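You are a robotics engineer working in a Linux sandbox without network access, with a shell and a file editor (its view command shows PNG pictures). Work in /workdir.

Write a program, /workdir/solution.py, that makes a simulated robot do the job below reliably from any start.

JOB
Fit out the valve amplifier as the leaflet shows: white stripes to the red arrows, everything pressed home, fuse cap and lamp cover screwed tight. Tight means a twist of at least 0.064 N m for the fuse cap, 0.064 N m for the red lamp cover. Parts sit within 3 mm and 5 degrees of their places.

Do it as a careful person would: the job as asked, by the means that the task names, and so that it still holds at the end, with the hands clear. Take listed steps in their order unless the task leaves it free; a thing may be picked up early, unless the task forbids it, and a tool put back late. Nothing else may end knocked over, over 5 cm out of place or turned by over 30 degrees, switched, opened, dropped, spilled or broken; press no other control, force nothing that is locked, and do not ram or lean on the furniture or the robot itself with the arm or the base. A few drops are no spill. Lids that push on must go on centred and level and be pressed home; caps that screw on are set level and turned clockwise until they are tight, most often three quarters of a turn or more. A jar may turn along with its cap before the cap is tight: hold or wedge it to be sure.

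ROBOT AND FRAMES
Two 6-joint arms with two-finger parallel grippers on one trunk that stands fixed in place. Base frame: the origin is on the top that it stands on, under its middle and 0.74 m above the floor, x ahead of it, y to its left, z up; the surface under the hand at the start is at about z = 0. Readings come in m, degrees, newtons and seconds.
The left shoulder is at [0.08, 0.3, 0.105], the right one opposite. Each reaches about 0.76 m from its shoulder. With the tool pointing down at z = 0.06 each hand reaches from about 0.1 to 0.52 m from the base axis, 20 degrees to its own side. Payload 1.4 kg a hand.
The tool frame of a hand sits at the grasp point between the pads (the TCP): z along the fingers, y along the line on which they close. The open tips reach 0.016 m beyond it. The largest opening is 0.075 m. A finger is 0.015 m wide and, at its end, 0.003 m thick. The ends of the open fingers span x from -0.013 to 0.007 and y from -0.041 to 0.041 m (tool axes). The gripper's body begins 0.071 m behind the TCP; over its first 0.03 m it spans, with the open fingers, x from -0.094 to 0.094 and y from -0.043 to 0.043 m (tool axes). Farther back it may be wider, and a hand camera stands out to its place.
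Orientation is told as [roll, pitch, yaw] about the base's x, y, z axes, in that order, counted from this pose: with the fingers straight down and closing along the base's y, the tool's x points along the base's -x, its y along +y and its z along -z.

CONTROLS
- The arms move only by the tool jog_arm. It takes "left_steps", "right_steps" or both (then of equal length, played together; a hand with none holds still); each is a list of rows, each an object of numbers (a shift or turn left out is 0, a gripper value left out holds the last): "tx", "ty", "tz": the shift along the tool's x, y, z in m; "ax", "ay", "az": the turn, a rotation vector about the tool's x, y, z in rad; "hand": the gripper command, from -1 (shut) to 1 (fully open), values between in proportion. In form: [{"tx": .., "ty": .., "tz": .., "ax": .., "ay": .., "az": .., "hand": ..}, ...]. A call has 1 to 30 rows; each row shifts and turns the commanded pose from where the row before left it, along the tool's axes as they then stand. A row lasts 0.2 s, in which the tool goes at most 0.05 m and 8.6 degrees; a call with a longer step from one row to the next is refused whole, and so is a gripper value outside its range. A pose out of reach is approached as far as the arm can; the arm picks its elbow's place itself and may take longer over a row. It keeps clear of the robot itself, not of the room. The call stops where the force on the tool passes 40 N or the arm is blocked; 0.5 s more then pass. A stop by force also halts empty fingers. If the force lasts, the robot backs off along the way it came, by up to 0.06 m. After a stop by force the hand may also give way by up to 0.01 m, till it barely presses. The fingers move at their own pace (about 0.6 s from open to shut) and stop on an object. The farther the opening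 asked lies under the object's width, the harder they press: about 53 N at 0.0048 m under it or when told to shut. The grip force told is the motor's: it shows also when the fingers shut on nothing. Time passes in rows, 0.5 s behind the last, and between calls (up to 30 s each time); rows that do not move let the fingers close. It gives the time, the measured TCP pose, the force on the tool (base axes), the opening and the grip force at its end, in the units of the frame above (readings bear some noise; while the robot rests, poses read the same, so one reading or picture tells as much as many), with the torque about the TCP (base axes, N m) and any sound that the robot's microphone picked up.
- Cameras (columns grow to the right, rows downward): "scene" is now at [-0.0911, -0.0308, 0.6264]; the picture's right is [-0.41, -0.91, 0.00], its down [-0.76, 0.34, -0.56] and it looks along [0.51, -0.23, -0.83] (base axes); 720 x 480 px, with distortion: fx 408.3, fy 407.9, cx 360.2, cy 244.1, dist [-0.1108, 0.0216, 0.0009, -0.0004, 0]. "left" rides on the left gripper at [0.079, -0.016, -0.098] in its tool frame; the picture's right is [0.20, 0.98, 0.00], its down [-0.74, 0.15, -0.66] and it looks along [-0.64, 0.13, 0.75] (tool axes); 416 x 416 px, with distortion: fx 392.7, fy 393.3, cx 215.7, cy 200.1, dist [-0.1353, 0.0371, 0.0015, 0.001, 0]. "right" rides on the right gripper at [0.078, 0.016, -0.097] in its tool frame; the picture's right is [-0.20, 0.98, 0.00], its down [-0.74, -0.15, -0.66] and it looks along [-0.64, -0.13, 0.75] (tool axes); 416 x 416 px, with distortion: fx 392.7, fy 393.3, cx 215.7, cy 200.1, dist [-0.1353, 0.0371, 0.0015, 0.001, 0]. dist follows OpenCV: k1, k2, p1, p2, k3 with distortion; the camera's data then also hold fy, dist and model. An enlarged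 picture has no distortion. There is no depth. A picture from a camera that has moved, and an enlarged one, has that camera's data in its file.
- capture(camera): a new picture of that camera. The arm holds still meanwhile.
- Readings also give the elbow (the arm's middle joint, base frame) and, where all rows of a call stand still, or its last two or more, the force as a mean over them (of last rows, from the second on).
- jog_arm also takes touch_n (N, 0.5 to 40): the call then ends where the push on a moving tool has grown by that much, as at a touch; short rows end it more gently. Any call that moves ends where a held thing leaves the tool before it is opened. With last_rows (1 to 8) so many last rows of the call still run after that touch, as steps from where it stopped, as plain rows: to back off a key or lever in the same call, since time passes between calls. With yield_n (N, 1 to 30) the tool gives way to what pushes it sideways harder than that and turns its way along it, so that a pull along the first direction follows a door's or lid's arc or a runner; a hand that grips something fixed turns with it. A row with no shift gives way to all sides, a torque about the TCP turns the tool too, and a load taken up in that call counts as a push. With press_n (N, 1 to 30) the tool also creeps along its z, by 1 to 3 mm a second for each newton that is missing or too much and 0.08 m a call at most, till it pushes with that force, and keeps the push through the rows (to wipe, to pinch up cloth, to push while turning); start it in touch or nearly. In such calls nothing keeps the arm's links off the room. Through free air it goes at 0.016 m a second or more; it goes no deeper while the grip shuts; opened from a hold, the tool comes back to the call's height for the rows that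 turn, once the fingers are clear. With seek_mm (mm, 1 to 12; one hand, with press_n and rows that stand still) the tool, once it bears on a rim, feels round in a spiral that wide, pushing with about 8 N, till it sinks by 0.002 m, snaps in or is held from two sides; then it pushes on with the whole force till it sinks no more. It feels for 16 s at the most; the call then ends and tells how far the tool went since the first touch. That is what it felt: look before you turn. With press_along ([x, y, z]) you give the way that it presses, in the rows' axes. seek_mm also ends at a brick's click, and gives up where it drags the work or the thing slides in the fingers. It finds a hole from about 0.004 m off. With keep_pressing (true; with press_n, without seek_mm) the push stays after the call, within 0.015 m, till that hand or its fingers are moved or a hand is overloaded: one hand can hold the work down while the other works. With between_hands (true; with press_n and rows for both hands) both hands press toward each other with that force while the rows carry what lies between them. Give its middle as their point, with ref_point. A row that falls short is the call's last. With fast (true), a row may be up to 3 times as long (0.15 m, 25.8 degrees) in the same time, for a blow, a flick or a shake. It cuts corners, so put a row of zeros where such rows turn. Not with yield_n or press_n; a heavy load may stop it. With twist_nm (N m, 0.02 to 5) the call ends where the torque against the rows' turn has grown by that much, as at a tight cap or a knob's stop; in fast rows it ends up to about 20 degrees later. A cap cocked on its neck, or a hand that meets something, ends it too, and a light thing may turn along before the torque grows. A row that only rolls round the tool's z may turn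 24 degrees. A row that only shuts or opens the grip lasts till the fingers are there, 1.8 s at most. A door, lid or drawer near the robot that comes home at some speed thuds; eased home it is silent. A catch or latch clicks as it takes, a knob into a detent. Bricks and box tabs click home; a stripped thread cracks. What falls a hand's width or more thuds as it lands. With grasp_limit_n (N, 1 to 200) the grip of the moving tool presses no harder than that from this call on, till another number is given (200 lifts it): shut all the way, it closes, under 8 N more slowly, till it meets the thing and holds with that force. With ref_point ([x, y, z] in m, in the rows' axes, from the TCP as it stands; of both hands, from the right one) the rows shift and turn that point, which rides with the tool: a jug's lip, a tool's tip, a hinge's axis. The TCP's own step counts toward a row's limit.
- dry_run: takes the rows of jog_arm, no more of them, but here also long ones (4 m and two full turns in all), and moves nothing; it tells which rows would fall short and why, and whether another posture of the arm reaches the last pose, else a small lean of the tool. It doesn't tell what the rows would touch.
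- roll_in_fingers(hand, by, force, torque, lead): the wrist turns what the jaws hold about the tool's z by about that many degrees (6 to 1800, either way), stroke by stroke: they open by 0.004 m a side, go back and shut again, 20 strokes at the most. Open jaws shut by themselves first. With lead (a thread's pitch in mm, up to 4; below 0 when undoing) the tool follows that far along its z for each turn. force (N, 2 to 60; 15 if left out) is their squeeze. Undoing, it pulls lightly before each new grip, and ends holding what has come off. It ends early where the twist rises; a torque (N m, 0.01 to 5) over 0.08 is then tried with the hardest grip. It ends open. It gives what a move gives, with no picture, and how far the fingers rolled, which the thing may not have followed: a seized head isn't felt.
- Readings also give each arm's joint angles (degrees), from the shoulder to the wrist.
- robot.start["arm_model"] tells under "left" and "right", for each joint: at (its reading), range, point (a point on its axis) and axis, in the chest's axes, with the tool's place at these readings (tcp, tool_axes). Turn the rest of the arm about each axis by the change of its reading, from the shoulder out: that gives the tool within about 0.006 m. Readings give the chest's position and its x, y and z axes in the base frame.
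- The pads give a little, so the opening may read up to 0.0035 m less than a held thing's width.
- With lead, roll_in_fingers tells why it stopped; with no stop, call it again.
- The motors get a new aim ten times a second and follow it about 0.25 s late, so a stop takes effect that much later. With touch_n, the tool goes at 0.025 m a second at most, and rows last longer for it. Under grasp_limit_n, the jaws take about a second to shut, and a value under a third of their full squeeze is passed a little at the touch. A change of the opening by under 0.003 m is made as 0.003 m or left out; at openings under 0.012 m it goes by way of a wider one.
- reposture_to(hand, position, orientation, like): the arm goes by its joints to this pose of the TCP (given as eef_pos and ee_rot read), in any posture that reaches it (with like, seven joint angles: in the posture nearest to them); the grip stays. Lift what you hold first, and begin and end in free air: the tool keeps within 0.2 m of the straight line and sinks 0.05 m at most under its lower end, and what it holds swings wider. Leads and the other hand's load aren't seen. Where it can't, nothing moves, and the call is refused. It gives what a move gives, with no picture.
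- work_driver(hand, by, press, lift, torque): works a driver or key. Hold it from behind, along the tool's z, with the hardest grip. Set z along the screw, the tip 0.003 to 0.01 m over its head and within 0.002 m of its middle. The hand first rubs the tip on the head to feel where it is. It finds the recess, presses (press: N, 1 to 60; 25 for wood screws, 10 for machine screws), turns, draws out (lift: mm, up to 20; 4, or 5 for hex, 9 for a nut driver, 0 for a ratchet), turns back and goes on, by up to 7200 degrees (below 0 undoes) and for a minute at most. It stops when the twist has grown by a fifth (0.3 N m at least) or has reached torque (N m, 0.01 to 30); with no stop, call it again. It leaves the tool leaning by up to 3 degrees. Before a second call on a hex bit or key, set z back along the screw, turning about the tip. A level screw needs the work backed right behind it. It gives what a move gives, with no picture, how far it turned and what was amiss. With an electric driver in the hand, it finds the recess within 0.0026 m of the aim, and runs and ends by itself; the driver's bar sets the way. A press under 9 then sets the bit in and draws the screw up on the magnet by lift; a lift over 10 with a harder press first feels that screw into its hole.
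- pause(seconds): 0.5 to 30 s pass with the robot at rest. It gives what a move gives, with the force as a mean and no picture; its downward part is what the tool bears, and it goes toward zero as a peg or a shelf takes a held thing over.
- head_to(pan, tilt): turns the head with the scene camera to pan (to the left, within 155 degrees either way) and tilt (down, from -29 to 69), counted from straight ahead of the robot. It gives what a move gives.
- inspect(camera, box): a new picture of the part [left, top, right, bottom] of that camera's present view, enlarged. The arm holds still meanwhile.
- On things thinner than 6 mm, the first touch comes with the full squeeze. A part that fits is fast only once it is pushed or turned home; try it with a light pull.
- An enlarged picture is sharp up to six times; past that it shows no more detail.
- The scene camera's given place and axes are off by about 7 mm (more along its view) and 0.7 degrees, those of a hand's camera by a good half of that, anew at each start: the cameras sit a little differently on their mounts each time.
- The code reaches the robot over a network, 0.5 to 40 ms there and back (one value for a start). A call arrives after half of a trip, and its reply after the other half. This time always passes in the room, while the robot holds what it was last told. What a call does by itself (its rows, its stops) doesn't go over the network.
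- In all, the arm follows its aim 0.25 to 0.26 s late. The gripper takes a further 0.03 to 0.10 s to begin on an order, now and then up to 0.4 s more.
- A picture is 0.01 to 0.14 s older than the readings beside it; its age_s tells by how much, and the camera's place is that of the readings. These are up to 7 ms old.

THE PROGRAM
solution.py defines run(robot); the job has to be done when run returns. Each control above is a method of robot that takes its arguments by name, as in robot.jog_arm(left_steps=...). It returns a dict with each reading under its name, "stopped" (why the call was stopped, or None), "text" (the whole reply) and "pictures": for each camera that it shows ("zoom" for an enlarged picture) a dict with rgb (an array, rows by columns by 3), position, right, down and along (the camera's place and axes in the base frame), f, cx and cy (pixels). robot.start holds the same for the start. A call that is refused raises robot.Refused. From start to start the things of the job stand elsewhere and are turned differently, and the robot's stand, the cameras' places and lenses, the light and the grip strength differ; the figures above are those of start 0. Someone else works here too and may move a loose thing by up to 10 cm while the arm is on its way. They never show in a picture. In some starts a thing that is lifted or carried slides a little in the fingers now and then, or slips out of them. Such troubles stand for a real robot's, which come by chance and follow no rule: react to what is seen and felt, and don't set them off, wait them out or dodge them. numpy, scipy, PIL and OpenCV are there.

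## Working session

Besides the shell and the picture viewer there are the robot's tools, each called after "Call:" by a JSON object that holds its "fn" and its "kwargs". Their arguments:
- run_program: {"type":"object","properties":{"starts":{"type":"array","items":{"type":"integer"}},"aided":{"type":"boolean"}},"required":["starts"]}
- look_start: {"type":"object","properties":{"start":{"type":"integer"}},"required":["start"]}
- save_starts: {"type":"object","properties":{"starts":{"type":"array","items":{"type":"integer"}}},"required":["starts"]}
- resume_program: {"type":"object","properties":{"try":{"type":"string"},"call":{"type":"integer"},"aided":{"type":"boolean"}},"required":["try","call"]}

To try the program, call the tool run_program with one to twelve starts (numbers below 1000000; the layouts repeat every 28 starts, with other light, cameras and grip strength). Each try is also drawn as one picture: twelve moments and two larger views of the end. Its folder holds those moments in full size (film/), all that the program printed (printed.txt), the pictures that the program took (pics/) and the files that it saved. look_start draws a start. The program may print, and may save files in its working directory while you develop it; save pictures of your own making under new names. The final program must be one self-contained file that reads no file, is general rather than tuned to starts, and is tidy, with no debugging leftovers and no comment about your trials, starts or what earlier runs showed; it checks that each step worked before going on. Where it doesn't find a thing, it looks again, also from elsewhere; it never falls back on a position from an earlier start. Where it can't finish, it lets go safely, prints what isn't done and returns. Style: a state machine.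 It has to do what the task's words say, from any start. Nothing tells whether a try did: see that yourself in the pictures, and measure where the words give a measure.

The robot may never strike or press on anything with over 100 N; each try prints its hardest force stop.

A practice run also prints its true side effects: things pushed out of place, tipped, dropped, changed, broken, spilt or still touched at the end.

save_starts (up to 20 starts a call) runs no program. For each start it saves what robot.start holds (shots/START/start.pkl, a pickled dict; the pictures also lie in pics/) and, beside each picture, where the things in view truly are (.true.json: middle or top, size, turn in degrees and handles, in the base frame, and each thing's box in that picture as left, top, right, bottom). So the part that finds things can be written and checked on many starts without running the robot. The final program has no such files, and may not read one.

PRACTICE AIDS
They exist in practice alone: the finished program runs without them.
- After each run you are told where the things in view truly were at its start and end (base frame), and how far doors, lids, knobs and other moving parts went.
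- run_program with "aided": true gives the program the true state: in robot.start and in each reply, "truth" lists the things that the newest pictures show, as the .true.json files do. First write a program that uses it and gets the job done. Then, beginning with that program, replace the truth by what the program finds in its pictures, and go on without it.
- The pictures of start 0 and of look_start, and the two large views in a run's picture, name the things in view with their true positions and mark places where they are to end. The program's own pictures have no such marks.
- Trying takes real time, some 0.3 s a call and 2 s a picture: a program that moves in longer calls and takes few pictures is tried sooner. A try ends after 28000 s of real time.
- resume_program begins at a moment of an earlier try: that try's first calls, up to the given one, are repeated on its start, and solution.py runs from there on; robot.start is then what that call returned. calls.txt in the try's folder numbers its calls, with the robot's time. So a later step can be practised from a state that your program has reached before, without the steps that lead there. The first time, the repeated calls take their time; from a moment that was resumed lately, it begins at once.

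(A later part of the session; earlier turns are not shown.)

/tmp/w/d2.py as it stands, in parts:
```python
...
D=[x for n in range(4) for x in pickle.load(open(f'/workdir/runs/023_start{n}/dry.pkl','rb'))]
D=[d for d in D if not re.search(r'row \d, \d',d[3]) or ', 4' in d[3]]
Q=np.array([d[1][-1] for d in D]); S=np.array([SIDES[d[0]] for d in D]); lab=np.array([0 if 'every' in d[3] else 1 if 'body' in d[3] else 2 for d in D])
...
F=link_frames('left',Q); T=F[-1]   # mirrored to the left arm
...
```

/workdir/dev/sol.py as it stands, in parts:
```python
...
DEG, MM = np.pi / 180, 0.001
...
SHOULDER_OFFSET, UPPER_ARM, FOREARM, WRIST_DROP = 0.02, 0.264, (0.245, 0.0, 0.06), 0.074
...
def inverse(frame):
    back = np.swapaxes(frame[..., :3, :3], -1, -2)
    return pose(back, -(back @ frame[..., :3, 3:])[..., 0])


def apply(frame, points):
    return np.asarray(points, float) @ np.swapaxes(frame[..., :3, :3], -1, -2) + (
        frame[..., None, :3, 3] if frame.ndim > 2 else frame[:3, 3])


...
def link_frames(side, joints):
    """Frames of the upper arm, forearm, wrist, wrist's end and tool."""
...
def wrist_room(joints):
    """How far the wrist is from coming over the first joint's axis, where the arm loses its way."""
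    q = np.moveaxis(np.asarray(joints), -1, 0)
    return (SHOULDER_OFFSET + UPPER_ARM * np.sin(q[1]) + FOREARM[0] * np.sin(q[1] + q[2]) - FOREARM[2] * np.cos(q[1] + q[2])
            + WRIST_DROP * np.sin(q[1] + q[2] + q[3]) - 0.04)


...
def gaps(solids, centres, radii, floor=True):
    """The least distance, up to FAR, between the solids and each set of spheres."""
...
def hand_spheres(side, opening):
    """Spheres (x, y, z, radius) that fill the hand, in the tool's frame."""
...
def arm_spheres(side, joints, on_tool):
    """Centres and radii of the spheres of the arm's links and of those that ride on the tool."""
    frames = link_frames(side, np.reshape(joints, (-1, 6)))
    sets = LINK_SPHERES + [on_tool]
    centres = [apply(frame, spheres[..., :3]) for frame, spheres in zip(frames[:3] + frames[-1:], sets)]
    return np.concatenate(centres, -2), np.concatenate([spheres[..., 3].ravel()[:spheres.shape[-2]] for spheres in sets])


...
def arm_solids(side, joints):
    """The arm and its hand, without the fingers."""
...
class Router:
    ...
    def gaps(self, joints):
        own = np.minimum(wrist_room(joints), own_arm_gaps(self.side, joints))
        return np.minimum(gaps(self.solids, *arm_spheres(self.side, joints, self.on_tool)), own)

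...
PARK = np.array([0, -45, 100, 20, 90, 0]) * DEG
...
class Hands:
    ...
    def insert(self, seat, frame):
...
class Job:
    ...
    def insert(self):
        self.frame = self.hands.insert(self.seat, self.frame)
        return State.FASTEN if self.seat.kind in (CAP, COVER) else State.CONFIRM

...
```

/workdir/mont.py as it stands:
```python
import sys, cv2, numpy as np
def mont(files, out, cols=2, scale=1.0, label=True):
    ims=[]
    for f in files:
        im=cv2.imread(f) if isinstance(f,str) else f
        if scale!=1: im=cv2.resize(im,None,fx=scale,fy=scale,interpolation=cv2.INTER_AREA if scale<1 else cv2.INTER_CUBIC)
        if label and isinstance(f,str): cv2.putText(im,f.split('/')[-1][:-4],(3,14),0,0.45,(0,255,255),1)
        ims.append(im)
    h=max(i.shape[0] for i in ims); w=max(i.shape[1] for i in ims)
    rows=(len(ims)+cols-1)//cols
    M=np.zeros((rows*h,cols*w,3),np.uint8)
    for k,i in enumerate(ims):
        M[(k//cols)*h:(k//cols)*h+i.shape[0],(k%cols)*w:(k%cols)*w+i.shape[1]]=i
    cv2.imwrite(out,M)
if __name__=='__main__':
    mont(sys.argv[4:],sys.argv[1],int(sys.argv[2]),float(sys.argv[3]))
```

```bash
cd /workdir && cat > /tmp/w/d7.py <<'EOF'
exec(open('/tmp/w/d2.py').read().split("if __name__")[0])
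clean=np.array(['another posture' not in d[3] for d in D])
def seg(P,a,b):
    d=b-a; t=np.clip(np.sum((P-a)*d,-1)/np.sum(d*d,-1),0,1); return np.linalg.norm(P-a-t[...,None]*d,axis=-1)
A=np.array
up=F[0]; OF=link_frames('right',PARK)
stat={'own':lambda P:seg(P,A([.06,.3,0]),A([.06,.3,.105])),'oth':lambda P:seg(P,A([.06,-.3,0]),A([.06,-.3,.105])),
 'feet':lambda P:seg(abs(P*(1,1,0))+P*(0,0,1)-2*np.minimum(P*(1,0,0),0)*-1,A([.06,.3,0]),A([.06,.3,.105])),
 'plate':lambda P:seg(P,A([.06,.22,-.02]),A([.06,.38,-.02])),'oplate':lambda P:seg(P,A([.06,-.22,-.02]),A([.06,-.38,-.02])),
 'mast':lambda P:seg(P,A([0,0,0]),A([-.01,0,.2])),'mastfoot':lambda P:np.linalg.norm(P,axis=-1),'mastup':lambda P:seg(P,A([0,0,.15]),A([-.1,0,.57])),
 'upper':lambda P:seg(P,up[:,None,:3,3],(up[:,:3,3]+UPPER_ARM*up[:,:3,2])[:,None]),'shoulder':lambda P:np.linalg.norm(P-up[:,None,:3,3],axis=-1)}
del stat['feet']
mov={}
for x in np.arange(-.1,.081,.02):
  for yy in (0,.03,.06):
    for z in np.arange(-.2,.03,.02): mov['tool %.2f %.2f %.2f'%(x,yy,z)]=apply(T,[(x,yy,z),(x,-yy,z)])
for x in (-.04,0,.04,.08):
  for z in (.03,0,-.04,-.08): mov['wrist %.2f %.2f'%(x,z)]=apply(F[2],[(x,0,z)])
for x in (0.05,.1,.15,.2): mov['fore %.2f'%x]=apply(F[1],[(x,0,.06)])
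feat={a+' - '+b:f(P).min(1) for a,P in mov.items() for b,f in stat.items()}
feat['j3']=-Q[:,2]; feat['wr']=wrist_room(Q)
left=clean&(lab<2)
for it in range(14):
    best=None
    for k,v in feat.items():
        o=np.argsort(v[left]); sc=np.cumsum(np.where(lab[left][o]==1,1,-3)); i=np.argmax(sc)
        if best is None or sc[i]>best[0]: best=(sc[i],k,v[left][o][i])
    _,k,t=best; hit=left&(feat[k]<=t); print(k,'%.3f'%t,np.bincount(lab[hit],minlength=2),flush=True); left&=~hit
print('left',np.bincount(lab[left]))
for i in np.flatnonzero(left&(lab==1)&(short>.015))[:12]: print(np.round(Q[i]/DEG),T[i,:3,3],T[i,:3,2],T[i,:3,0],D[i][3][28:110])
EOF
python /tmp/w/d7.py
```

```text
tool -0.04 0.00 -0.06 - own 0.129 [ 13 521]
tool -0.02 0.00 -0.04 - plate 0.110 [ 12 118]
tool -0.04 0.03 -0.06 - oplate 0.113 [ 2 68]
tool -0.02 0.03 0.02 - mastfoot 0.062 [ 5 59]
tool -0.04 0.03 -0.08 - mastfoot 0.116 [ 2 30]
tool -0.02 0.00 -0.08 - oth 0.132 [ 1 23]
tool 0.00 0.06 -0.04 - own 0.067 [ 4 32]
tool -0.06 0.03 -0.06 - plate 0.099 [ 1 19]
tool -0.06 0.06 -0.08 - mast 0.026 [ 1 16]
tool -0.08 0.06 -0.06 - shoulder 0.053 [ 0 12]
tool 0.00 0.03 -0.00 - upper 0.057 [ 0 12]
tool 0.08 0.03 -0.16 - shoulder 0.031 [ 0 12]
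wrist 0.08 -0.04 - mast 0.074 [ 2 16]
tool 0.04 0.00 -0.08 - plate 0.098 [0 8]
left [3501  315]
[-55. -25. 139.  70.  94. -56.] [0.086 0.422 0.064] [-0.105 -0.016 -0.994] [-0.994  0.024  0.105] row 4 (row 4: the arm would meet the robot's body; short by 0.024 m and 2.0 degree
[ 67.  11. 119.  60.  41.  11.] [0.027 0.042 0.086] [-0.733 -0.192 -0.652] [-0.487  0.817  0.308] row 4 (row 4: the arm would meet the robot's body; short by 0.029 m and 5.0 degree
[  9. -10. 140.  72. 125. -11.] [0.158 0.388 0.081] [-0.217  0.614 -0.759] [-0.837  0.284  0.468] row 4 (row 4: the arm would meet the robot's body; short by 0.022 m and 7.0 degree
[-67. -15. 136.  65.  96. -13.] [0.085 0.428 0.054] [-0.135 -0.043 -0.99 ] [-0.583 -0.805  0.115] row 4 (row 4: the arm would meet the robot's body; short by 0.032 m and 7.0 degree
[  8. -36. 135.  73.  80. -19.] [0.163 0.269 0.096] [ 0.108 -0.198 -0.974] [-0.874  0.447 -0.187] row 4 (row 4: the arm would meet the robot's body; short by 0.02 m and 4.0 degrees
[-36.   5. 132.  78. 119.  67.] [0.117 0.397 0.043] [-0.681  0.094 -0.726] [ 0.016 -0.99  -0.143] row 4 (row 4: the arm would meet the robot's body; short by 0.022 m and 9.0 degree
[-30. -24. 138.  73.  75. -40.] [0.151 0.336 0.065] [ 0.021 -0.282 -0.959] [-0.988  0.139 -0.062] row 4 (row 4: the arm would meet the robot's body; short by 0.021 m and 3.0 degree
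[-61. -31. 143.  57.  74. -37.] [0.151 0.419 0.054] [ 0.333  0.034 -0.942] [-0.871 -0.37  -0.322] row 4 (row 4: the arm would meet the robot's body; short by 0.022 m and 3.0 degree
[ 63. -66. 167.  42.  45. -97.] [0.058 0.109 0.053] [-0.442 -0.701 -0.56 ] [ 0.861 -0.157 -0.483] row 4 (row 4: the arm would meet the robot's body; short by 0.043 m and 22.0 degre
[ 29.   1. 135.  79.  61. -81.] [0.122 0.218 0.04 ] [-0.671 -0.175 -0.721] [ 0.072  0.952 -0.298] row 4 (row 4: the arm would meet the robot's body; short by 0.026 m and 12.0 degre
[ 26. -43. 168.  10.  81.  21.] [0.234 0.167 0.014] [ 0.559 -0.457 -0.692] [-0.78  -0.007 -0.626] row 4 (row 4: the arm would meet the robot's body; short by 0.017 m and 4.0 degree
[-53. -21. 149.  70. 134. -25.] [-0.007  0.426  0.09 ] [-0.69   0.24  -0.682] [-0.705 -0.434  0.561] row 4 (row 4: the arm would meet the robot's body; short by 0.081 m and 15.0 degre
```

```bash
cd /workdir && cat > /tmp/w/d8.py <<'EOF'
exec(open('/tmp/w/d2.py').read().split("if __name__")[0])
L=apply(inverse(F[0])@T,[(.079,-.016,-.098)])[:,0]; Z=L.copy(); Z[:,2]-=np.clip(Z[:,2],0,UPPER_ARM); d=np.linalg.norm(Z,axis=1)
for lo in np.arange(0,.12,.01): m=(d>lo)&(d<=lo+.01); print('%.2f'%lo,[np.bincount(lab[m&(S==s)],minlength=3) for s in (1,-1)])
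for i in np.argsort(d+10*(lab>0))[:10]: print(S[i],np.round(Q[i]/DEG),L[i],T[i,:3,3])
# kNN consistency
from scipy.spatial import cKDTree
X=np.concatenate([apply(T,[p])[:,0] for p in((0,0,0),(.08,0,-.1),(-.08,0,-.08))],1); dd,ii=cKDTree(X).query(X,2); print('nn',np.median(dd[:,1]),np.mean(lab[ii[:,1]]!=lab))
# small MLP, held out
rng=np.random.default_rng(0); X=np.c_[X,apply(F[2],[(0,0,0)])[:,0],apply(F[1],[(0,0,0)])[:,0]]; X=(X-X.mean(0))/X.std(0); y=(lab>0)*1.; tr=rng.random(len(y))<.85
W=[rng.normal(size=s)/np.sqrt(s[0]) for s in((15,48),(48,24),(24,1))]; B=[np.zeros(s) for s in(48,24,1)]; M=[0*w for w in W+B]; V=[0*w for w in W+B]
def fw(x):
    h=[x]
    for k in range(3): h.append(h[-1]@W[k]+B[k]); h[-1]=np.tanh(h[-1]) if k<2 else h[-1]
    return h
for it in range(1,12001):
    b=rng.choice(np.flatnonzero(tr),256); h=fw(X[b]); g=(1/(1+np.exp(-h[3]))-y[b,None])/256; GW=[];GB=[]
    for k in(2,1,0): GW.insert(0,h[k].T@g+1e-4*W[k]); GB.insert(0,g.sum(0)); g=(g@W[k].T)*(1-h[k]**2)
    for p,gr,m,v in zip(W+B,GW+GB,M,V): m+=.1*(gr-m); v+=.01*(gr*gr-v); p-=.004*(1-it/12500)*m/(np.sqrt(v)+1e-8)
p=fw(X)[3][:,0]>0; print('mlp err',np.mean((p!=y)[tr]),np.mean((p!=y)[~tr]))
EOF
python /tmp/w/d8.py
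```

```text
0.00 [array([0, 0, 0]), array([0, 0, 0])]
0.01 [array([0, 0, 0]), array([0, 0, 0])]
0.02 [array([0, 0, 0]), array([0, 0, 0])]
0.03 [array([0, 6, 0]), array([0, 3, 0])]
0.04 [array([ 1, 21,  0]), array([ 1, 14,  0])]
0.05 [array([10, 36,  0]), array([13, 23,  0])]
0.06 [array([48, 30,  0]), array([43, 27,  0])]
0.07 [array([82, 23,  0]), array([85, 32,  0])]
0.08 [array([89, 23,  0]), array([106,  28,   0])]
0.09 [array([123,  23,   0]), array([119,  25,   0])]
0.10 [array([150,  30,   0]), array([156,  40,   0])]
0.11 [array([126,  35,   0]), array([102,  41,   0])]
1 [-23.  12. 128.  84.  69. -23.] [0.048 0.007 0.096] [0.154 0.294 0.073]
-1 [-33.  17. 128.  85.  73. -24.] [0.048 0.013 0.098] [0.143 0.315 0.068]
1 [-41. -33. 128.  84.  86. -14.] [0.05  0.008 0.105] [0.127 0.356 0.124]
1 [ 70. -14. 130.  80.  89. -14.] [0.049 0.013 0.089] [0.101 0.211 0.087]
-1 [ 69.  -1. 129.  82.  51. -39.] [0.051 0.007 0.068] [0.02  0.172 0.092]
-1 [ 50. -15. 130.  76.  94.  -9.] [0.052 0.009 0.078] [0.146 0.227 0.082]
-1 [-36. -29. 126.  84.  92.  -7.] [0.055 0.002 0.107] [0.129 0.365 0.126]
1 [ 37.   7. 126.  85. 112.  -0.] [0.054 0.012 0.108] [0.176 0.291 0.09 ]
-1 [ 41. -21. 130.  73. 101.  -0.] [ 0.056 -0.002  0.069] [0.173 0.243 0.092]
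-1 [ 65.   6. 132.  81. 110. -12.] [0.046 0.032 0.098] [0.153 0.253 0.075]
nn 0.05110369680141438 0.13152610441767068
mlp err 0.000235626767200754 0.10461956521739131
```

```bash
cd /workdir && cat > /tmp/w/d9.py <<'EOF'
exec(open('/tmp/w/d7.py').read().split("left=clean")[0])
mov={'cam':apply(T,[(.085,-.016,-.109)]),'palm':apply(T,[(-.04,0,-.06)]),'palm2':apply(T,[(-.03,0,-.05)]),'tip':apply(T,[(0,0,0)]),'knuck':apply(T,[(-.01,0,-.08)]),'heel':apply(T,[(-.085,0,-.076)]),'wr':apply(T,[(-.044,0,-.166)]),'wr2':apply(F[2],[(0.06,0,-.04)]),'wr3':apply(F[2],[(0,0,0)])}
feat={a+' - '+b:f(P).min(1) for a,P in mov.items() for b,f in stat.items()}; feat['j3']=-Q[:,2]; feat['wr']=wrist_room(Q)
use=clean&(lab<2); y=lab==1; th={}
def pred(skip=None): return np.any([feat[k]<=t for k,t in th.items() if k!=skip]+[0*y>1],0)
def best_for(k,W):
    left=use&~pred(k); v=feat[k][left]; o=np.argsort(v); sc=np.cumsum(np.where(y[left][o],W,-1)); i=sc.argmax(); return sc[i],v[o][i]
for W in (2,5):
  th={}
  for it in range(8):
    k=max((k for k in feat if k not in th),key=lambda k:best_for(k,W)[0]); th[k]=best_for(k,W)[1]
    for k in list(th)*2: th[k]=best_for(k,W)[1]
    p=pred(); print(it,'FN',np.sum(use&y&~p),'FP',np.sum(use&~y&p))
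  print({k:round(float(t),3) for k,t in th.items()})
g=gaps(arm_solids('right',PARK),*arm_spheres('left',Q,hand_spheres('left',.06)),floor=False)
for lo in np.arange(-.03,.06,.01): m=(g>lo)&(g<=lo+.01); print('%.2f'%lo,np.bincount(lab[m],minlength=3))
q=np.array([[86,49,42,85,89,-92]])*DEG; print(gaps(arm_solids('right',PARK),*arm_spheres('left',q,hand_spheres('left',.04)),floor=False))
EOF
python /tmp/w/d9.py
```

```text
0 FN 539 FP 208
1 FN 392 FP 275
2 FN 276 FP 314
3 FN 184 FP 289
4 FN 129 FP 302
5 FN 107 FP 314
6 FN 92 FP 320
7 FN 83 FP 324
{'palm - own': 0.139, 'palm - mastfoot': 0.147, 'knuck - oplate': 0.16, 'palm2 - plate': 0.139, 'cam - upper': 0.058, 'cam - own': 0.081, 'knuck - mastup': 0.091, 'cam - plate': 0.087}
0 FN 343 FP 820
1 FN 120 FP 1215
2 FN 96 FP 1075
3 FN 73 FP 1048
4 FN 59 FP 897
5 FN 42 FP 915
6 FN 39 FP 829
7 FN 57 FP 526
{'wr - upper': 0.066, 'wr2 - oplate': 0.11, 'palm2 - mastfoot': 0.145, 'palm - plate': 0.158, 'knuck - oplate': 0.173, 'knuck - mastup': 0.099, 'cam - upper': 0.064, 'palm2 - upper': 0.114}
-0.03 [ 0  7 10]
-0.02 [ 0 10 23]
-0.01 [ 6 13 20]
0.00 [14 20 18]
0.01 [50 25 11]
0.02 [57 27  9]
0.03 [70 15  4]
0.04 [50 17  0]
0.05 [3297 1206    0]
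[0.033]
```

```bash
cd /workdir && grep -n "" runs/022_start4/calls.txt | awk 'NR>118 && NR<150' | cut -c1-220; wc -l runs/022_start4/calls.txt; grep -c twist runs/022_start4/calls.txt; ls runs/022_start4
```

```text
119:119 148.4 s jog_arm
120:120 149.7 s jog_arm
121:121 151.2 s jog_arm
122:122 153.5 s jog_arm
123:123 154.5 s jog_arm
124:124 155.8 s jog_arm
125:125 157.7 s jog_arm
126:126 159.6 s jog_arm
127:127 161.3 s jog_arm
128:128 162.7 s jog_arm
129:129 164.2 s jog_arm
130:130 165.8 s jog_arm
131:131 167.1 s jog_arm
132:132 168.4 s jog_arm
133:133 169.9 s jog_arm
134:134 172.3 s jog_arm
135:135 173.4 s jog_arm
136:136 174.7 s jog_arm
137:137 176.4 s jog_arm
138:138 177.9 s jog_arm
139:139 179.7 s jog_arm
140:140 181.0 s jog_arm
141:141 182.5 s jog_arm
142:142 185.3 s jog_arm
143:143 187.1 s jog_arm
144:144 188.4 s jog_arm
145:145 189.9 s jog_arm
146:146 191.4 s jog_arm
147:147 193.2 s jog_arm
148:148 194.5 s jog_arm
149:149 196.0 s jog_arm
256 runs/022_start4/calls.txt
0
calls.txt
film
film.png
log.txt
m
pics
printed.txt
solution.py
```

```bash
cd /workdir && cat src/60_vision.py
```

```text
# ----------------------------------------------------------------------------
# Finding the parts in pictures
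# ----------------------------------------------------------------------------

PALETTE = {
    "mat": [(40, 56, 79), (30, 43, 62), (58, 82, 116)],
    "dim": [(23, 31, 42), (14, 20, 28)],
    "wood": [(132, 112, 84), (85, 71, 52), (170, 146, 110)],
    "blue": [(37, 62, 115), (19, 35, 72), (55, 92, 170), (85, 118, 190)],
    "black": [(22, 22, 24), (10, 10, 11), (33, 34, 36), (30, 27, 23)],
    "brown": [(84, 54, 42), (52, 33, 25), (115, 76, 58)],
    "red": [(110, 36, 35), (62, 14, 14), (150, 55, 53), (92, 22, 22)],
    "cloth": [(114, 56, 54), (70, 33, 32)],
    "cream": [(125, 122, 112), (88, 86, 78), (185, 181, 168)],
    "metal": [(98, 100, 105), (150, 153, 160), (215, 218, 228)],
    "smoke": [(51, 56, 62), (62, 62, 64)],
    "brass": [(44, 43, 21), (95, 65, 20)],
}
BLENDS = {"grey": ("black", "smoke", "metal"), "inside": ("black", "smoke"), "dark": ("red", "black", "brown"),
          "pale": ("cream", "metal"), "steel": ("cream", "metal", "smoke"), "glass": ("dim", "wood"),
          "ground": ("mat", "dim", "wood")}
COLOURS = list(PALETTE) + list(BLENDS)
VIEW_STEP, FACE_SAMPLES, EDGE_SAMPLES = 10 * DEG, 110, 130
LEAST_MATCH, DOUBTFUL = 0.2, 0.7


def colour_place(rgb):
    """Coordinates in which shading moves a colour little."""
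    log = np.log(np.asarray(rgb, np.float32) + 8)
    return np.stack([log[..., 0] - log[..., 1], log[..., 2] - log[..., 1], 0.25 * log.mean(-1)], -1) / 0.06


@functools.cache
def colour_table():
    """For each colour of 64 steps a channel, how much it is of each named colour (0 to 255)."""
    places = colour_place(np.indices((64, 64, 64)).reshape(3, -1).T * 4 + 2)
    misses = np.array([np.min([np.sum((places - shade) ** 2, 1) for shade in colour_place(shades)], 0) for shades in PALETTE.values()])
    shares = np.exp((misses.min(0) - misses) / (2 + misses.min(0)))
    shares = dict(zip(PALETTE, shares / shares.sum(0)))
    return np.array([255 * sum(shares[name] for name in BLENDS.get(colour, [colour])) for colour in COLOURS]).astype(np.uint8)


def white_balance(picture, chassis, screens):
    """Gains that give the mat its own colour, or None where too little of it shows."""
    pixels = np.stack(np.meshgrid(*[np.linspace(4, size - 5, 30) for size in picture.size]), -1).reshape(-1, 2)
    places = picture.on_level(pixels, 0.001)
    bare = (picture.rays(pixels)[:, 2] < 0) & on_mat(chassis, places) & ~screens.hide(picture.frame[:3, 3], places)
    colours = sample(cv2.blur(picture.rgb, (7, 7)), pixels[bare]).astype(float)
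    blueness = colour_place(colours) @ (-1, 1, 0)
    colours = colours[(blueness > 5) & (blueness < 14)]
    return np.divide(PALETTE["mat"][0], np.median(colours, axis=0)) if len(colours) > 60 else None


class Sight:
    """A picture sorted by colour, with the known things that stand in its way."""

    def __init__(self, picture, gains, screens):
        self.picture, self.eye, self.screens = picture, picture.frame[:3, 3], screens
        self.rgb = cv2.GaussianBlur(picture.rgb * np.float32(gains), (0, 0), 0.7)
        steps = np.minimum(self.rgb, 255).astype(np.int32) >> 2
        self.shares = colour_table()[:, steps @ (4096, 64, 1)].reshape(-1, picture.size[0])
        self.tones = np.sqrt(self.rgb)

    def layer(self, colour):
        height = self.picture.size[1]
        return self.shares[COLOURS.index(colour) * height:][:height]

    def share(self, pixels, colours):
        """How much the pixels are of these colours, which are given by their numbers."""
        inside = np.clip(pixels, 0, self.picture.size - 1)
        inside[..., 1] += colours * self.picture.size[1]
        return sample(self.shares, inside) / np.float32(255)

    def sees(self, points):
        return self.picture.holds(self.picture.project(points), 2) & ~self.screens.hide(self.eye, points)

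    def edge_scores(self, points, outward, colours, width):
        """How clearly a colour ends at these points."""
        step = outward * max(width, 1.3 * self.picture.scale_at(points.reshape(-1, 3)[0]))
        inner, outer = self.picture.project(points - step), self.picture.project(points + step)
        contrast = np.linalg.norm(sample(self.tones, inner) - sample(self.tones, outer), axis=-1)
        inner_share = self.share(inner, colours)
        return 0.5 * (inner_share - self.share(outer, colours)) + 0.5 * np.tanh(contrast / 2.5) * (0.4 + 0.6 * inner_share)


@functools.cache
def part_view(kind, step):
    """Samples of a part as seen from its +x side, at so many steps from its axis.

    Each row holds a point, the outward way there and the colour's number; first come samples of faces, then of edges.
    """
    cell = kind.length / 200
    rings = []
    for (z0, r0, _), (z1, r1, colour) in zip(kind.look, kind.look[1:]):
        if colour is None and z1 < z0:
            continue
        count = 2 + int(np.hypot(z1 - z0, r1 - r0) * MM / cell * 1.5)
        rings += [(z * MM, r * MM, COLOURS.index(colour) if colour else -1) for z, r in np.linspace((z0, r0), (z1, r1), count)]
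    z, radius, colours = np.array(rings).T[..., None]
    around = np.linspace(0, 2 * np.pi, int(10 * kind.radius / cell))
    table = np.stack(np.broadcast_arrays(radius * np.cos(around), radius * np.sin(around), z, colours), -1).reshape(-1, 4)
    axes = axis_turn(1, step * VIEW_STEP)
    seen = table[:, :3] @ axes
    order = np.argsort(seen[:, 2] - (table[:, 3] == COLOURS.index("glass")), kind="stable")
    cells = np.round((seen[order, :2] - seen[:, :2].min(0)) / cell).astype(int) + 6
    index = np.full(cells.max(0) + 7, -1)
    index[cells[:, 0], cells[:, 1]] = order
    labels = np.where(index < 0, -2, table[index, 3])
    faces, edges = [], []
    for colour in np.unique(labels[labels >= 0]):
        patch = cv2.medianBlur((labels == colour).astype(np.uint8), 3)
        rim = (patch > cv2.erode(patch, np.ones((3, 3)))) & (labels == colour)
        rim &= cv2.dilate((labels == -1).astype(np.uint8), np.ones((5, 5))) == 0
        slope = unit(-np.stack(np.gradient(cv2.GaussianBlur(patch.astype(np.float32), (0, 0), 2)), -1)) @ axes.T[:2]
        faces.append(np.insert(table[index[labels == colour]], [3, 3, 3], 0, axis=1))
        edges.append(np.column_stack([table[index[rim], :3] + 0.4 * cell * slope[rim], slope[rim], table[index[rim], 3]]))
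    chance, faces, edges = np.random.default_rng(step), np.concatenate(faces), np.concatenate(edges)
    return np.concatenate([chance.choice(rows, count, replace=len(rows) < count)
                           for rows, count in ((faces, FACE_SAMPLES), (edges if len(edges) else faces, EDGE_SAMPLES))])


def agreement(sight, kind, feet, axes, width, alike=True):
    """How well poses of a part agree with a picture, and how much of each shows; poses that are alike share one view."""
    toward = unit(sight.eye - feet - axes * kind.length / 2)
    side = unit(np.cross(axes, toward))
    steps = np.round(np.arccos(np.clip(np.sum(toward * axes, -1), -1, 1)) / VIEW_STEP).astype(int)
    view = np.array([part_view(kind, step) for step in (steps[:1] if alike else steps)])
    turns = np.stack([np.cross(side, axes), side, axes], -2)
    points, colours = feet[:, None] + view[..., :3] @ turns, view[..., 6]
    faces, edges = np.s_[:, :FACE_SAMPLES], np.s_[:, FACE_SAMPLES:]
    shows = sight.sees(points[:len(view)])
    face_scores = (1.5 * sight.share(sight.picture.project(points[faces]), colours[faces]) - 0.5) * shows[faces]
    edge_scores = sight.edge_scores(points[edges], view[edges][..., 3:6] @ turns, colours[edges], width) * shows[edges]
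    return 0.4 * face_scores.mean(1) + 0.6 * edge_scores.mean(1), 0.4 * shows[faces].mean(1) + 0.6 * shows[edges].mean(1)


def climb(score, spread, rounds=7, count=70):
    """The offsets that score best, by drawing ever closer round the best so far; the score is also told how close."""
    chance, best, scatter = np.random.default_rng(0), np.zeros(len(spread)), np.diag(spread)
    for turn in range(rounds):
        draws = chance.normal(size=(count // 2, len(best))) @ scatter
        draws = best + np.concatenate([0 * draws[:1], draws, -draws])
        leaders = draws[np.argsort(-score(draws, 0.6 ** turn))[:count // 8]]
        best = leaders.mean(0)
        scatter = np.linalg.cholesky(0.6 * np.atleast_2d(np.cov(leaders.T)) + np.diag(np.square(spread)) * (0.45 * 0.6 ** turn) ** 2).T
    return best


def fit_part(sights, kind, poses, spread, reach, rounds=7):
    """The best foot and axis among those that a function makes of offsets."""
    def score(offsets, closeness):
        feet, axes = poses(offsets)
        stray = 0.002 * np.sum((offsets / spread) ** 2, 1)
        return sum(agreement(sight, kind, feet, axes, reach * closeness)[0] for sight in sights) - stray

    feet, axes = poses(climb(score, spread, rounds)[None])
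    return feet[0], axes[0]


def fit_resting(sights, bench, kind, foot, axis, reach):
    """Fits a part that stands or lies about there."""
    middle = foot + axis * kind.length / 2
    if abs(axis[2]) > 0.8:
        def poses(offsets):
            return foot + np.pad(offsets, ((0, 0), (0, 1))), np.tile(axis, (len(offsets), 1))
        return fit_part(sights, kind, poses, [reach, reach], reach / 2)

    def poses(offsets):
        return bench.laid(kind, middle + offsets * (1, 1, 0), heading(axis) + offsets[:, 2])
    return fit_part(sights, kind, poses, [reach, reach, 2.5 * reach / kind.length], reach / 2)


def bare_share(sight, bench, part):
    """The share of a part's outline beyond which the mat or a board shows, of that where one of them should."""
    pixels = sight.picture.project(part.corners())
    if pixels.min() < -2000:
        return 0.0
    outline = pixels[ConvexHull(pixels).vertices]
    lengths = np.cumsum(np.linalg.norm(outline - np.roll(outline, 1, 0), axis=1))
    outline = np.column_stack([np.interp(np.arange(40) / 40 * lengths[-1], lengths, row, period=lengths[-1]) for row in outline.T])
    outline += unit(outline - pixels.mean(0)) * 0.004 / sight.picture.scale_at(part.middle)
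    shows = sight.sees(bench.ground(sight, outline))
    return (np.sum(sight.share(outline, COLOURS.index("ground"))[shows]) + 2) / (np.sum(shows) + 6)


def quality_of(sight, bench, part):
    """How surely a picture shows this part: it has to match, to be mostly in view and to stand out from the ground."""
    score, shown = agreement(sight, part.kind, part.frame[None, :3, 3], part.frame[None, :3, 2], 0.0008)
    return float(score[0] / max(shown[0], 0.8) * np.clip((bare_share(sight, bench, part) - 0.2) / 0.55, 0, 1))


def spots(sight, bench, kind):
    """Pixels round which a picture has the kind's mark colour in front of open ground."""
    picture, layer = sight.picture, sight.layer(kind.mark[0]).astype(np.float32)
    level = picture.on_level(picture.size / 2, kind.radius)[0]
    size = max(3, int(0.8 * min(kind.radius, 0.011) / min(picture.scale_at(level), 0.002)) | 1)
    patches = cv2.GaussianBlur(layer, (0, 0), size / 2.5) + cv2.GaussianBlur(layer, (0, 0), size) / 2
    rows, columns = np.nonzero((patches == cv2.dilate(patches, np.ones((2 * size + 1, 2 * size + 1)))) & (patches > 140))
    pixels = np.column_stack([columns, rows]).astype(float)
    pixels = pixels[picture.holds(pixels, 1.5 * size)]
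    if not len(pixels):
        return pixels
    places = bench.ground(sight, pixels)
    ring = circle(16) @ picture.frame[:3, :3].T
    around = picture.project(places[:, None] + ring * (kind.radius + min(kind.length / 2, 0.018)))
    bare = sight.share(around, COLOURS.index("ground")).mean(1)
    return pixels[(picture.rays(pixels)[:, 2] < 0) & on_mat(bench.chassis, places) & sight.sees(places) & (bare > 0.15)]


def likelihood(kind, feet, axes):
    """A penalty for ways of resting that a part would hardly come to."""
    upright, lying = axes[..., 2] > 0.8, abs(axes[..., 2]) <= 0.8
    if kind.stripe:
        usual = lying | upright & (feet[..., 2] > 0.004)
    else:
        usual = upright if kind in (KNOB, CAP, BULB, FUSE) else lying
    return np.where(usual, 0.0, -0.12)


def explain(sight, bench, kind, pixel, solids):
    """The part that best explains a spot of its mark colour, or None."""
    mark = kind.mark[1] * MM
    level = circle(24)
    place = sight.picture.on_level(pixel, kind.radius)[0]
    place = sight.picture.on_level(pixel, kind.radius + TRAY_TOP * (bench.off_tray(place) == 0))[0]
    slides = (-0.014, 0, 0.014) if kind in (SHIELD, CAPACITOR) else (0,)
    middles = np.concatenate([place + level * (kind.length / 2 - mark + slide) for slide in slides])
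    feet, axes = bench.laid(kind, middles, np.tile(heading(level), len(slides)))
    for upright in (True, False) if kind in (SHIELD, KNOB, CAPACITOR, CAP) else (True,):
        for height in (mark - kind.length / 4, mark, mark + kind.length / 4):
            ground = bench.stood(kind, sight.picture.on_level(pixel, height)[0])[0][2]
            foot, axis = bench.stood(kind, sight.picture.on_level(pixel, ground + height)[0], upright)
            feet, axes = np.vstack([feet, foot]), np.vstack([axes, axis])
    scores, shown = agreement(sight, kind, feet, axes, 0.25 * kind.radius, alike=False)
    cores = feet[:, None] + axes[:, None] * np.array([0.35, 0.5, 0.8])[:, None] * kind.length
    scores += likelihood(kind, feet, axes)
    scores[(gaps(solids, cores, 0.4 * kind.radius, floor=False) < 0) | (shown < 0.4)] = -1
    fits = []
    while len(fits) < 3 and scores.max() > max([0.2] + [0.6 * part.quality for part in fits]):
        best = np.argmax(scores)
        foot, axis = fit_resting([sight], bench, kind, feet[best], axes[best], 0.3 * kind.radius + 0.001)
        fits.append(Part(kind, resting_frame(foot, axis)))
        fits[-1].quality = quality_of(sight, bench, fits[-1]) + likelihood(kind, foot, axis)
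        scores[axes @ axes[best] > 0.8] = -1
    return max(fits, key=lambda part: part.quality, default=None)


def overlap(first, second):
    cores = first.point(np.array([0.2, 0.5, 0.8]) * first.kind.length)
    return gaps(second.solids(), cores, 0.5 * first.kind.radius, floor=False) < 0


def find_parts(sights, bench, kinds):
    """Parts of these kinds that show and do not overlap, best first."""
    solids, found = bench.fixtures() + [solid for part in bench.parts if part.sure for solid in part.solids()], []
    for kind in kinds:
        seeds = [(sight, pixel) for sight in sights for pixel in spots(sight, bench, kind)]
        for sight, pixel in sorted(seeds, key=lambda seed: np.max(abs(seed[1] / seed[0].picture.size - 0.5))):
            sure = [solid for part in found if part.quality > part.kind.least + 0.05 for solid in part.solids()]
            ray = np.linspace(*bench.ground(sight, pixel[None]), *sight.picture.on_level(pixel, 0.1), 30)
            if gaps(sure, ray, 0.002, floor=False) > 0:
                part = explain(sight, bench, kind, pixel, solids)
                if part and part.quality > LEAST_MATCH:
                    part.quality = min(refit(sight, bench, part, 0.1 * kind.radius + 0.0012), 2.2 * part.quality)
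                    if part.quality > DOUBTFUL * kind.least:
                        found.append(part)
    kept = []
    for part in sorted(found, key=lambda part: -part.quality / part.kind.least * part.kind.length ** 0.3):
        if not any(overlap(part, other) or overlap(other, part) for other in kept):
            kept.append(part)
    return kept


def study(sight, part):
    """Learns what a picture tells of a valve's stripe or of a shield's closed end."""
    if part.kind.stripe:
        find_stripe(sight, part)
    if part.kind is SHIELD and not part.oriented:
        find_closed_end(sight, part)


def find_stripe(sight, part):
    """Turns a valve's frame to its stripe, or to where that can still be; returns whether it shows."""
    ring, step = circle(len(STRIPE_ANGLES)) @ part.frame[:3, :3].T, STRIPE_ANGLES[1]
    points = part.point(np.linspace(*part.kind.stripe, 9) * MM)[:, None] + 0.0143 * ring
    shows = sight.sees(points)
    if part.kind is CAPACITOR:
        shows &= ~Screens([part.solids()[1].corners()]).hide(sight.eye, points)
    facing = np.where(shows.sum(0) >= 4, ring @ unit(sight.eye - points.mean((0, 1))), 0.0)
    white = sample(sight.rgb, sight.picture.project(points)).min(-1)
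    ridges = np.ma.median(np.ma.array(white - np.maximum(np.roll(white, 4, 1), np.roll(white, -4, 1)), mask=~shows), 0).filled(0)
    ridges = np.where(facing > 0.25, ridges, 0.0)
    best = np.argmax(ridges)
    found = ridges[best] > 30
    if found:
        offsets = np.arange(-4, 5)
        weights = np.maximum(ridges.take(best + offsets, mode="wrap") - ridges[best] / 3, 0)
        turn, part.stripe_seen = best + offsets @ weights / weights.sum(), True
        part.no_stripe[:] = False
    else:
        bare = facing > 0.45
        part.no_stripe = bare if np.all(part.no_stripe | bare) else part.no_stripe | bare
        turn = 0
        if part.no_stripe[0]:
            apart = abs(wrap(STRIPE_ANGLES[:, None] - STRIPE_ANGLES[part.no_stripe])).min(1)
            turn, part.stripe_seen = np.argmax(apart), False
            part.no_stripe = np.roll(part.no_stripe, -turn)
    part.frame = part.frame @ spun(turn * step)
    return found


def find_closed_end(sight, part):
    """Puts a shield the right way round if its nearer end shows: the closed one has a small hole."""
    facing = unit(sight.eye - part.middle) @ part.frame[:3, 2]
    face = part.frame @ pose(place=(0, 0, SHIELD.length * (facing > 0)))
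    if abs(facing) < 0.35 or not sight.sees(apply(face, 0.011 * circle(8) + 0.001 * np.sign(facing) * UP)).all():
        return
    centres = level_grid((-0.008, 0.008), (-0.008, 0.008), 0.0, 0.0007).reshape(-1, 1, 3)
    rings = [sample(sight.tones, sight.picture.project(apply(face, centres + radius * circle(20)))) for radius in (0.0038, 0.0061, 0.0087, 0.011)]
    inner, rim, outer = np.linalg.norm(np.diff(rings, axis=0), axis=-1)
    hole = np.percentile(rim - np.maximum(inner, outer), 35, axis=1).max()
    if not 0.2 < hole < 0.5:
        if (hole > 0.3) != (facing > 0):
            part.move_to(part.point(SHIELD.length), -part.frame[:3, 2])
        part.oriented = True


def rack_holes(sight, rack, reach):
    """Where the holes of the rack that show were expected, and where they are."""
    grey, drawing = sight.rgb[..., 0], pattern(0.0145, 0.0006, 1, [(0, 0, 0.0105, 0)])
    expected, found = [], []
    for hole in np.insert(RACK_HOLES, 2, RACK_TOP, axis=1):
        rim = apply(rack, hole + 0.012 * circle(8) + 0.002 * UP)
        if sight.sees(rim).sum() >= 7 and unit(sight.eye - rim[0])[2] > 0.3:
            pixel = find_pattern(sight.picture, grey, rack, hole, drawing, 0.0006, reach, 0.8)
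            if pixel is not None:
                expected.append(apply(rack, hole))
                found.append(sight.picture.on_level(pixel, RACK_TOP)[0])
    return np.reshape(expected, (-1, 3)), np.reshape(found, (-1, 3))


def fit_rack(sight, rack, reach):
    """The rack's pose from its holes, and how many of them show; it is turned only by four or more."""
    expected, found = rack_holes(sight, rack, reach)
    if not len(found):
        return rack, 0
    before, after = expected - expected.mean(0), found - found.mean(0)
    turn = np.arctan2(np.cross(before, after)[:, 2].sum(), np.sum(before * after)) if len(found) >= 4 else 0.0
    return pose(axis_turn(2, turn), found.mean(0)) @ shifted(rack, -expected.mean(0)), len(found)


def find_fuse(sights, bench):
    """The fuse where it stands in one of the tray's stands, or None."""
    found = []
    for foot, sight in itertools.product(apply(bench.tray, np.insert(FUSE_STANDS, 2, TRAY_TOP, axis=1)), sights):
        if sight.sees(foot + 0.025 * UP):
            fuse = Part(FUSE, pose(place=foot))
            fuse.quality = refit(sight, bench, fuse)
            found.append(fuse)
    return max((fuse for fuse in found if fuse.quality > DOUBTFUL * FUSE.least), key=lambda fuse: fuse.quality, default=None)


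def fit_outline(sights, frame, corners_for, colour):
    """Shifts and turns a flat-standing thing until its outline, which depends on the eye, meets the pictures."""
    shares = np.linspace(0.06, 0.94, 24)[:, None, None]

    def score(offsets, closeness):
        frames = frame @ pose(axis_turn(2, offsets[:, 2]), offsets * (1, 1, 0))
        total = 0
        for sight in sights:
            starts, ends, outward = corners_for(apply(inverse(frame), sight.eye))
            points = apply(frames, (starts + shares * (ends - starts)).reshape(-1, 3))
            shows = sight.sees(points[0])
            if shows.any():
                ways = np.tile(outward, (len(shares), 1))[shows] @ frame[:3, :3].T
                total = total + sight.edge_scores(points[:, shows], ways, COLOURS.index(colour), 0.02 * closeness).sum(1)
        return total - 0.01 * np.sum(offsets ** 2, 1)

    return frame @ flat_pose(*climb(score, [0.018, 0.018, 3 * DEG], 9))


def board_outline(half, top):
    def corners_for(eye):
        outward = np.array([(1, 0, 0), (0, 1, 0), (-1, 0, 0), (0, -1, 0)])
        middles, sideways = outward * (*half, 0), np.cross(UP, outward) * (*half, 0)
        middles[:, 2] = np.where(np.sum((eye - middles) * outward, 1) > 0, 0, top)
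        return middles - sideways, middles + sideways, outward
    return corners_for


def leaflet_outline(eye):
    rise = axis_turn(1, LEAFLET_LEAN)[:, 2]
    left, right = np.array([0, LEAFLET_HALF, 0]), np.array([0, -LEAFLET_HALF, 0])
    top = rise * LEAFLET_HEIGHT
    return (np.array([left, right, left, left + top]), np.array([left + top, right + top, right, right + top]),
            np.array([(0, 1, 0), (0, -1, 0), -rise, rise]))
```

```bash
cd /workdir && grep -v TRIAL runs/021_start2/log.txt | cut -c1-200 | sed -n 8,30p; rm -f /tmp/a.png; python mont.py /tmp/a.png 3 0.55 runs/021_start2/m/00{1,2,3}.jpg
```

```text
  90 search cpu 0.9 [('blue capacitor', 1), ('red lamp cover', 1)] unseen 373
  93 search cpu 0.4 [('blue capacitor', 1), ('red lamp cover', 1)] unseen 354
  94 search cpu 0.7 [('blue capacitor', 1), ('red lamp cover', 1)] unseen 339
 101 search cpu 0.3 [('blue capacitor', 1), ('red lamp cover', 1)] unseen 313
 105 search cpu 0.4 [('blue capacitor', 1), ('red lamp cover', 1)] unseen 254
 107 search cpu 0.3 [('blue capacitor', 1), ('red lamp cover', 1)] unseen 238
 113 search cpu 0.4 [('blue capacitor', 1), ('red lamp cover', 1)] unseen 187
 118 search cpu 0.4 [('blue capacitor', 1), ('red lamp cover', 1)] unseen 161
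 118 search cpu 0.0 [('blue capacitor', 1), ('red lamp cover', 1)] unseen 161
 118 choose cpu 1.4 === blue capacitor at [161.4 222.8  19. ] stands 0 may_seat 1 cost 9.2 left
 124    check #1 q 0.42 moved [ 1.9  1.1 -1.1] stripe 0 or 1 err [-10.1 -27.2   1.1] tyaw -17/72 ttilt 90
 128    check #2 q 0.99 moved [-1.7 -3.1 -1.2] stripe 0 or 1 err [-11.6 -30.3  -0.5] tyaw -17/72 ttilt 90
 128    level -0.5 -> [ 0.  -0.   0.2]
 130    check #3 q 0.31 moved [-0.1  0.4  0. ] stripe 0 or 1 err [-11.4 -29.9  -0.2] tyaw -17/72 ttilt 90
 130 approach cpu 4.0 
 135    take w 32.1 miss [-0.6  3.   2.7] F [-1.9 -0.5  1.3] g 58.2
 136    inhand #4 q 0.07 reg 0 stripe 0 d [-0.  0.  0.] [-0.  0.  0.] foot [144.8 183.2  46.5] err [-16.1 -28.8  29.4] tyaw -17/72 ttilt 90
 136 grasp cpu 0.3 
 139 carry cpu 0.2 -> lay [-205.3  431.8   17. ] toolz [-17.2  12.3 -97.7]
 139    inhand #5 q 0.05 reg 0 stripe 0 d [0. 0. 0.] [ 0.  0. -0.] foot [-203.7  435.7   42.9] err [-50.6  29.3   2.3] tyaw 69/150 ttilt 93
 140    inhand #6 q 0.04 reg 0 stripe 0 d [-0.  0. -0.] [-0.  0. -0.] foot [-203.1  442.5   41.2] err [-51.3  28.7   2.6] tyaw 72/150 ttilt 93
 141    inhand #7 q 0.04 reg 0 stripe 0 d [0. 0. 0.] [ 0. -0. -0.] foot [-203.1  441.    41.5] err [-51.3  29.1   3. ] tyaw 74/151 ttilt 93
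 148 set_down cpu 0.7 
```

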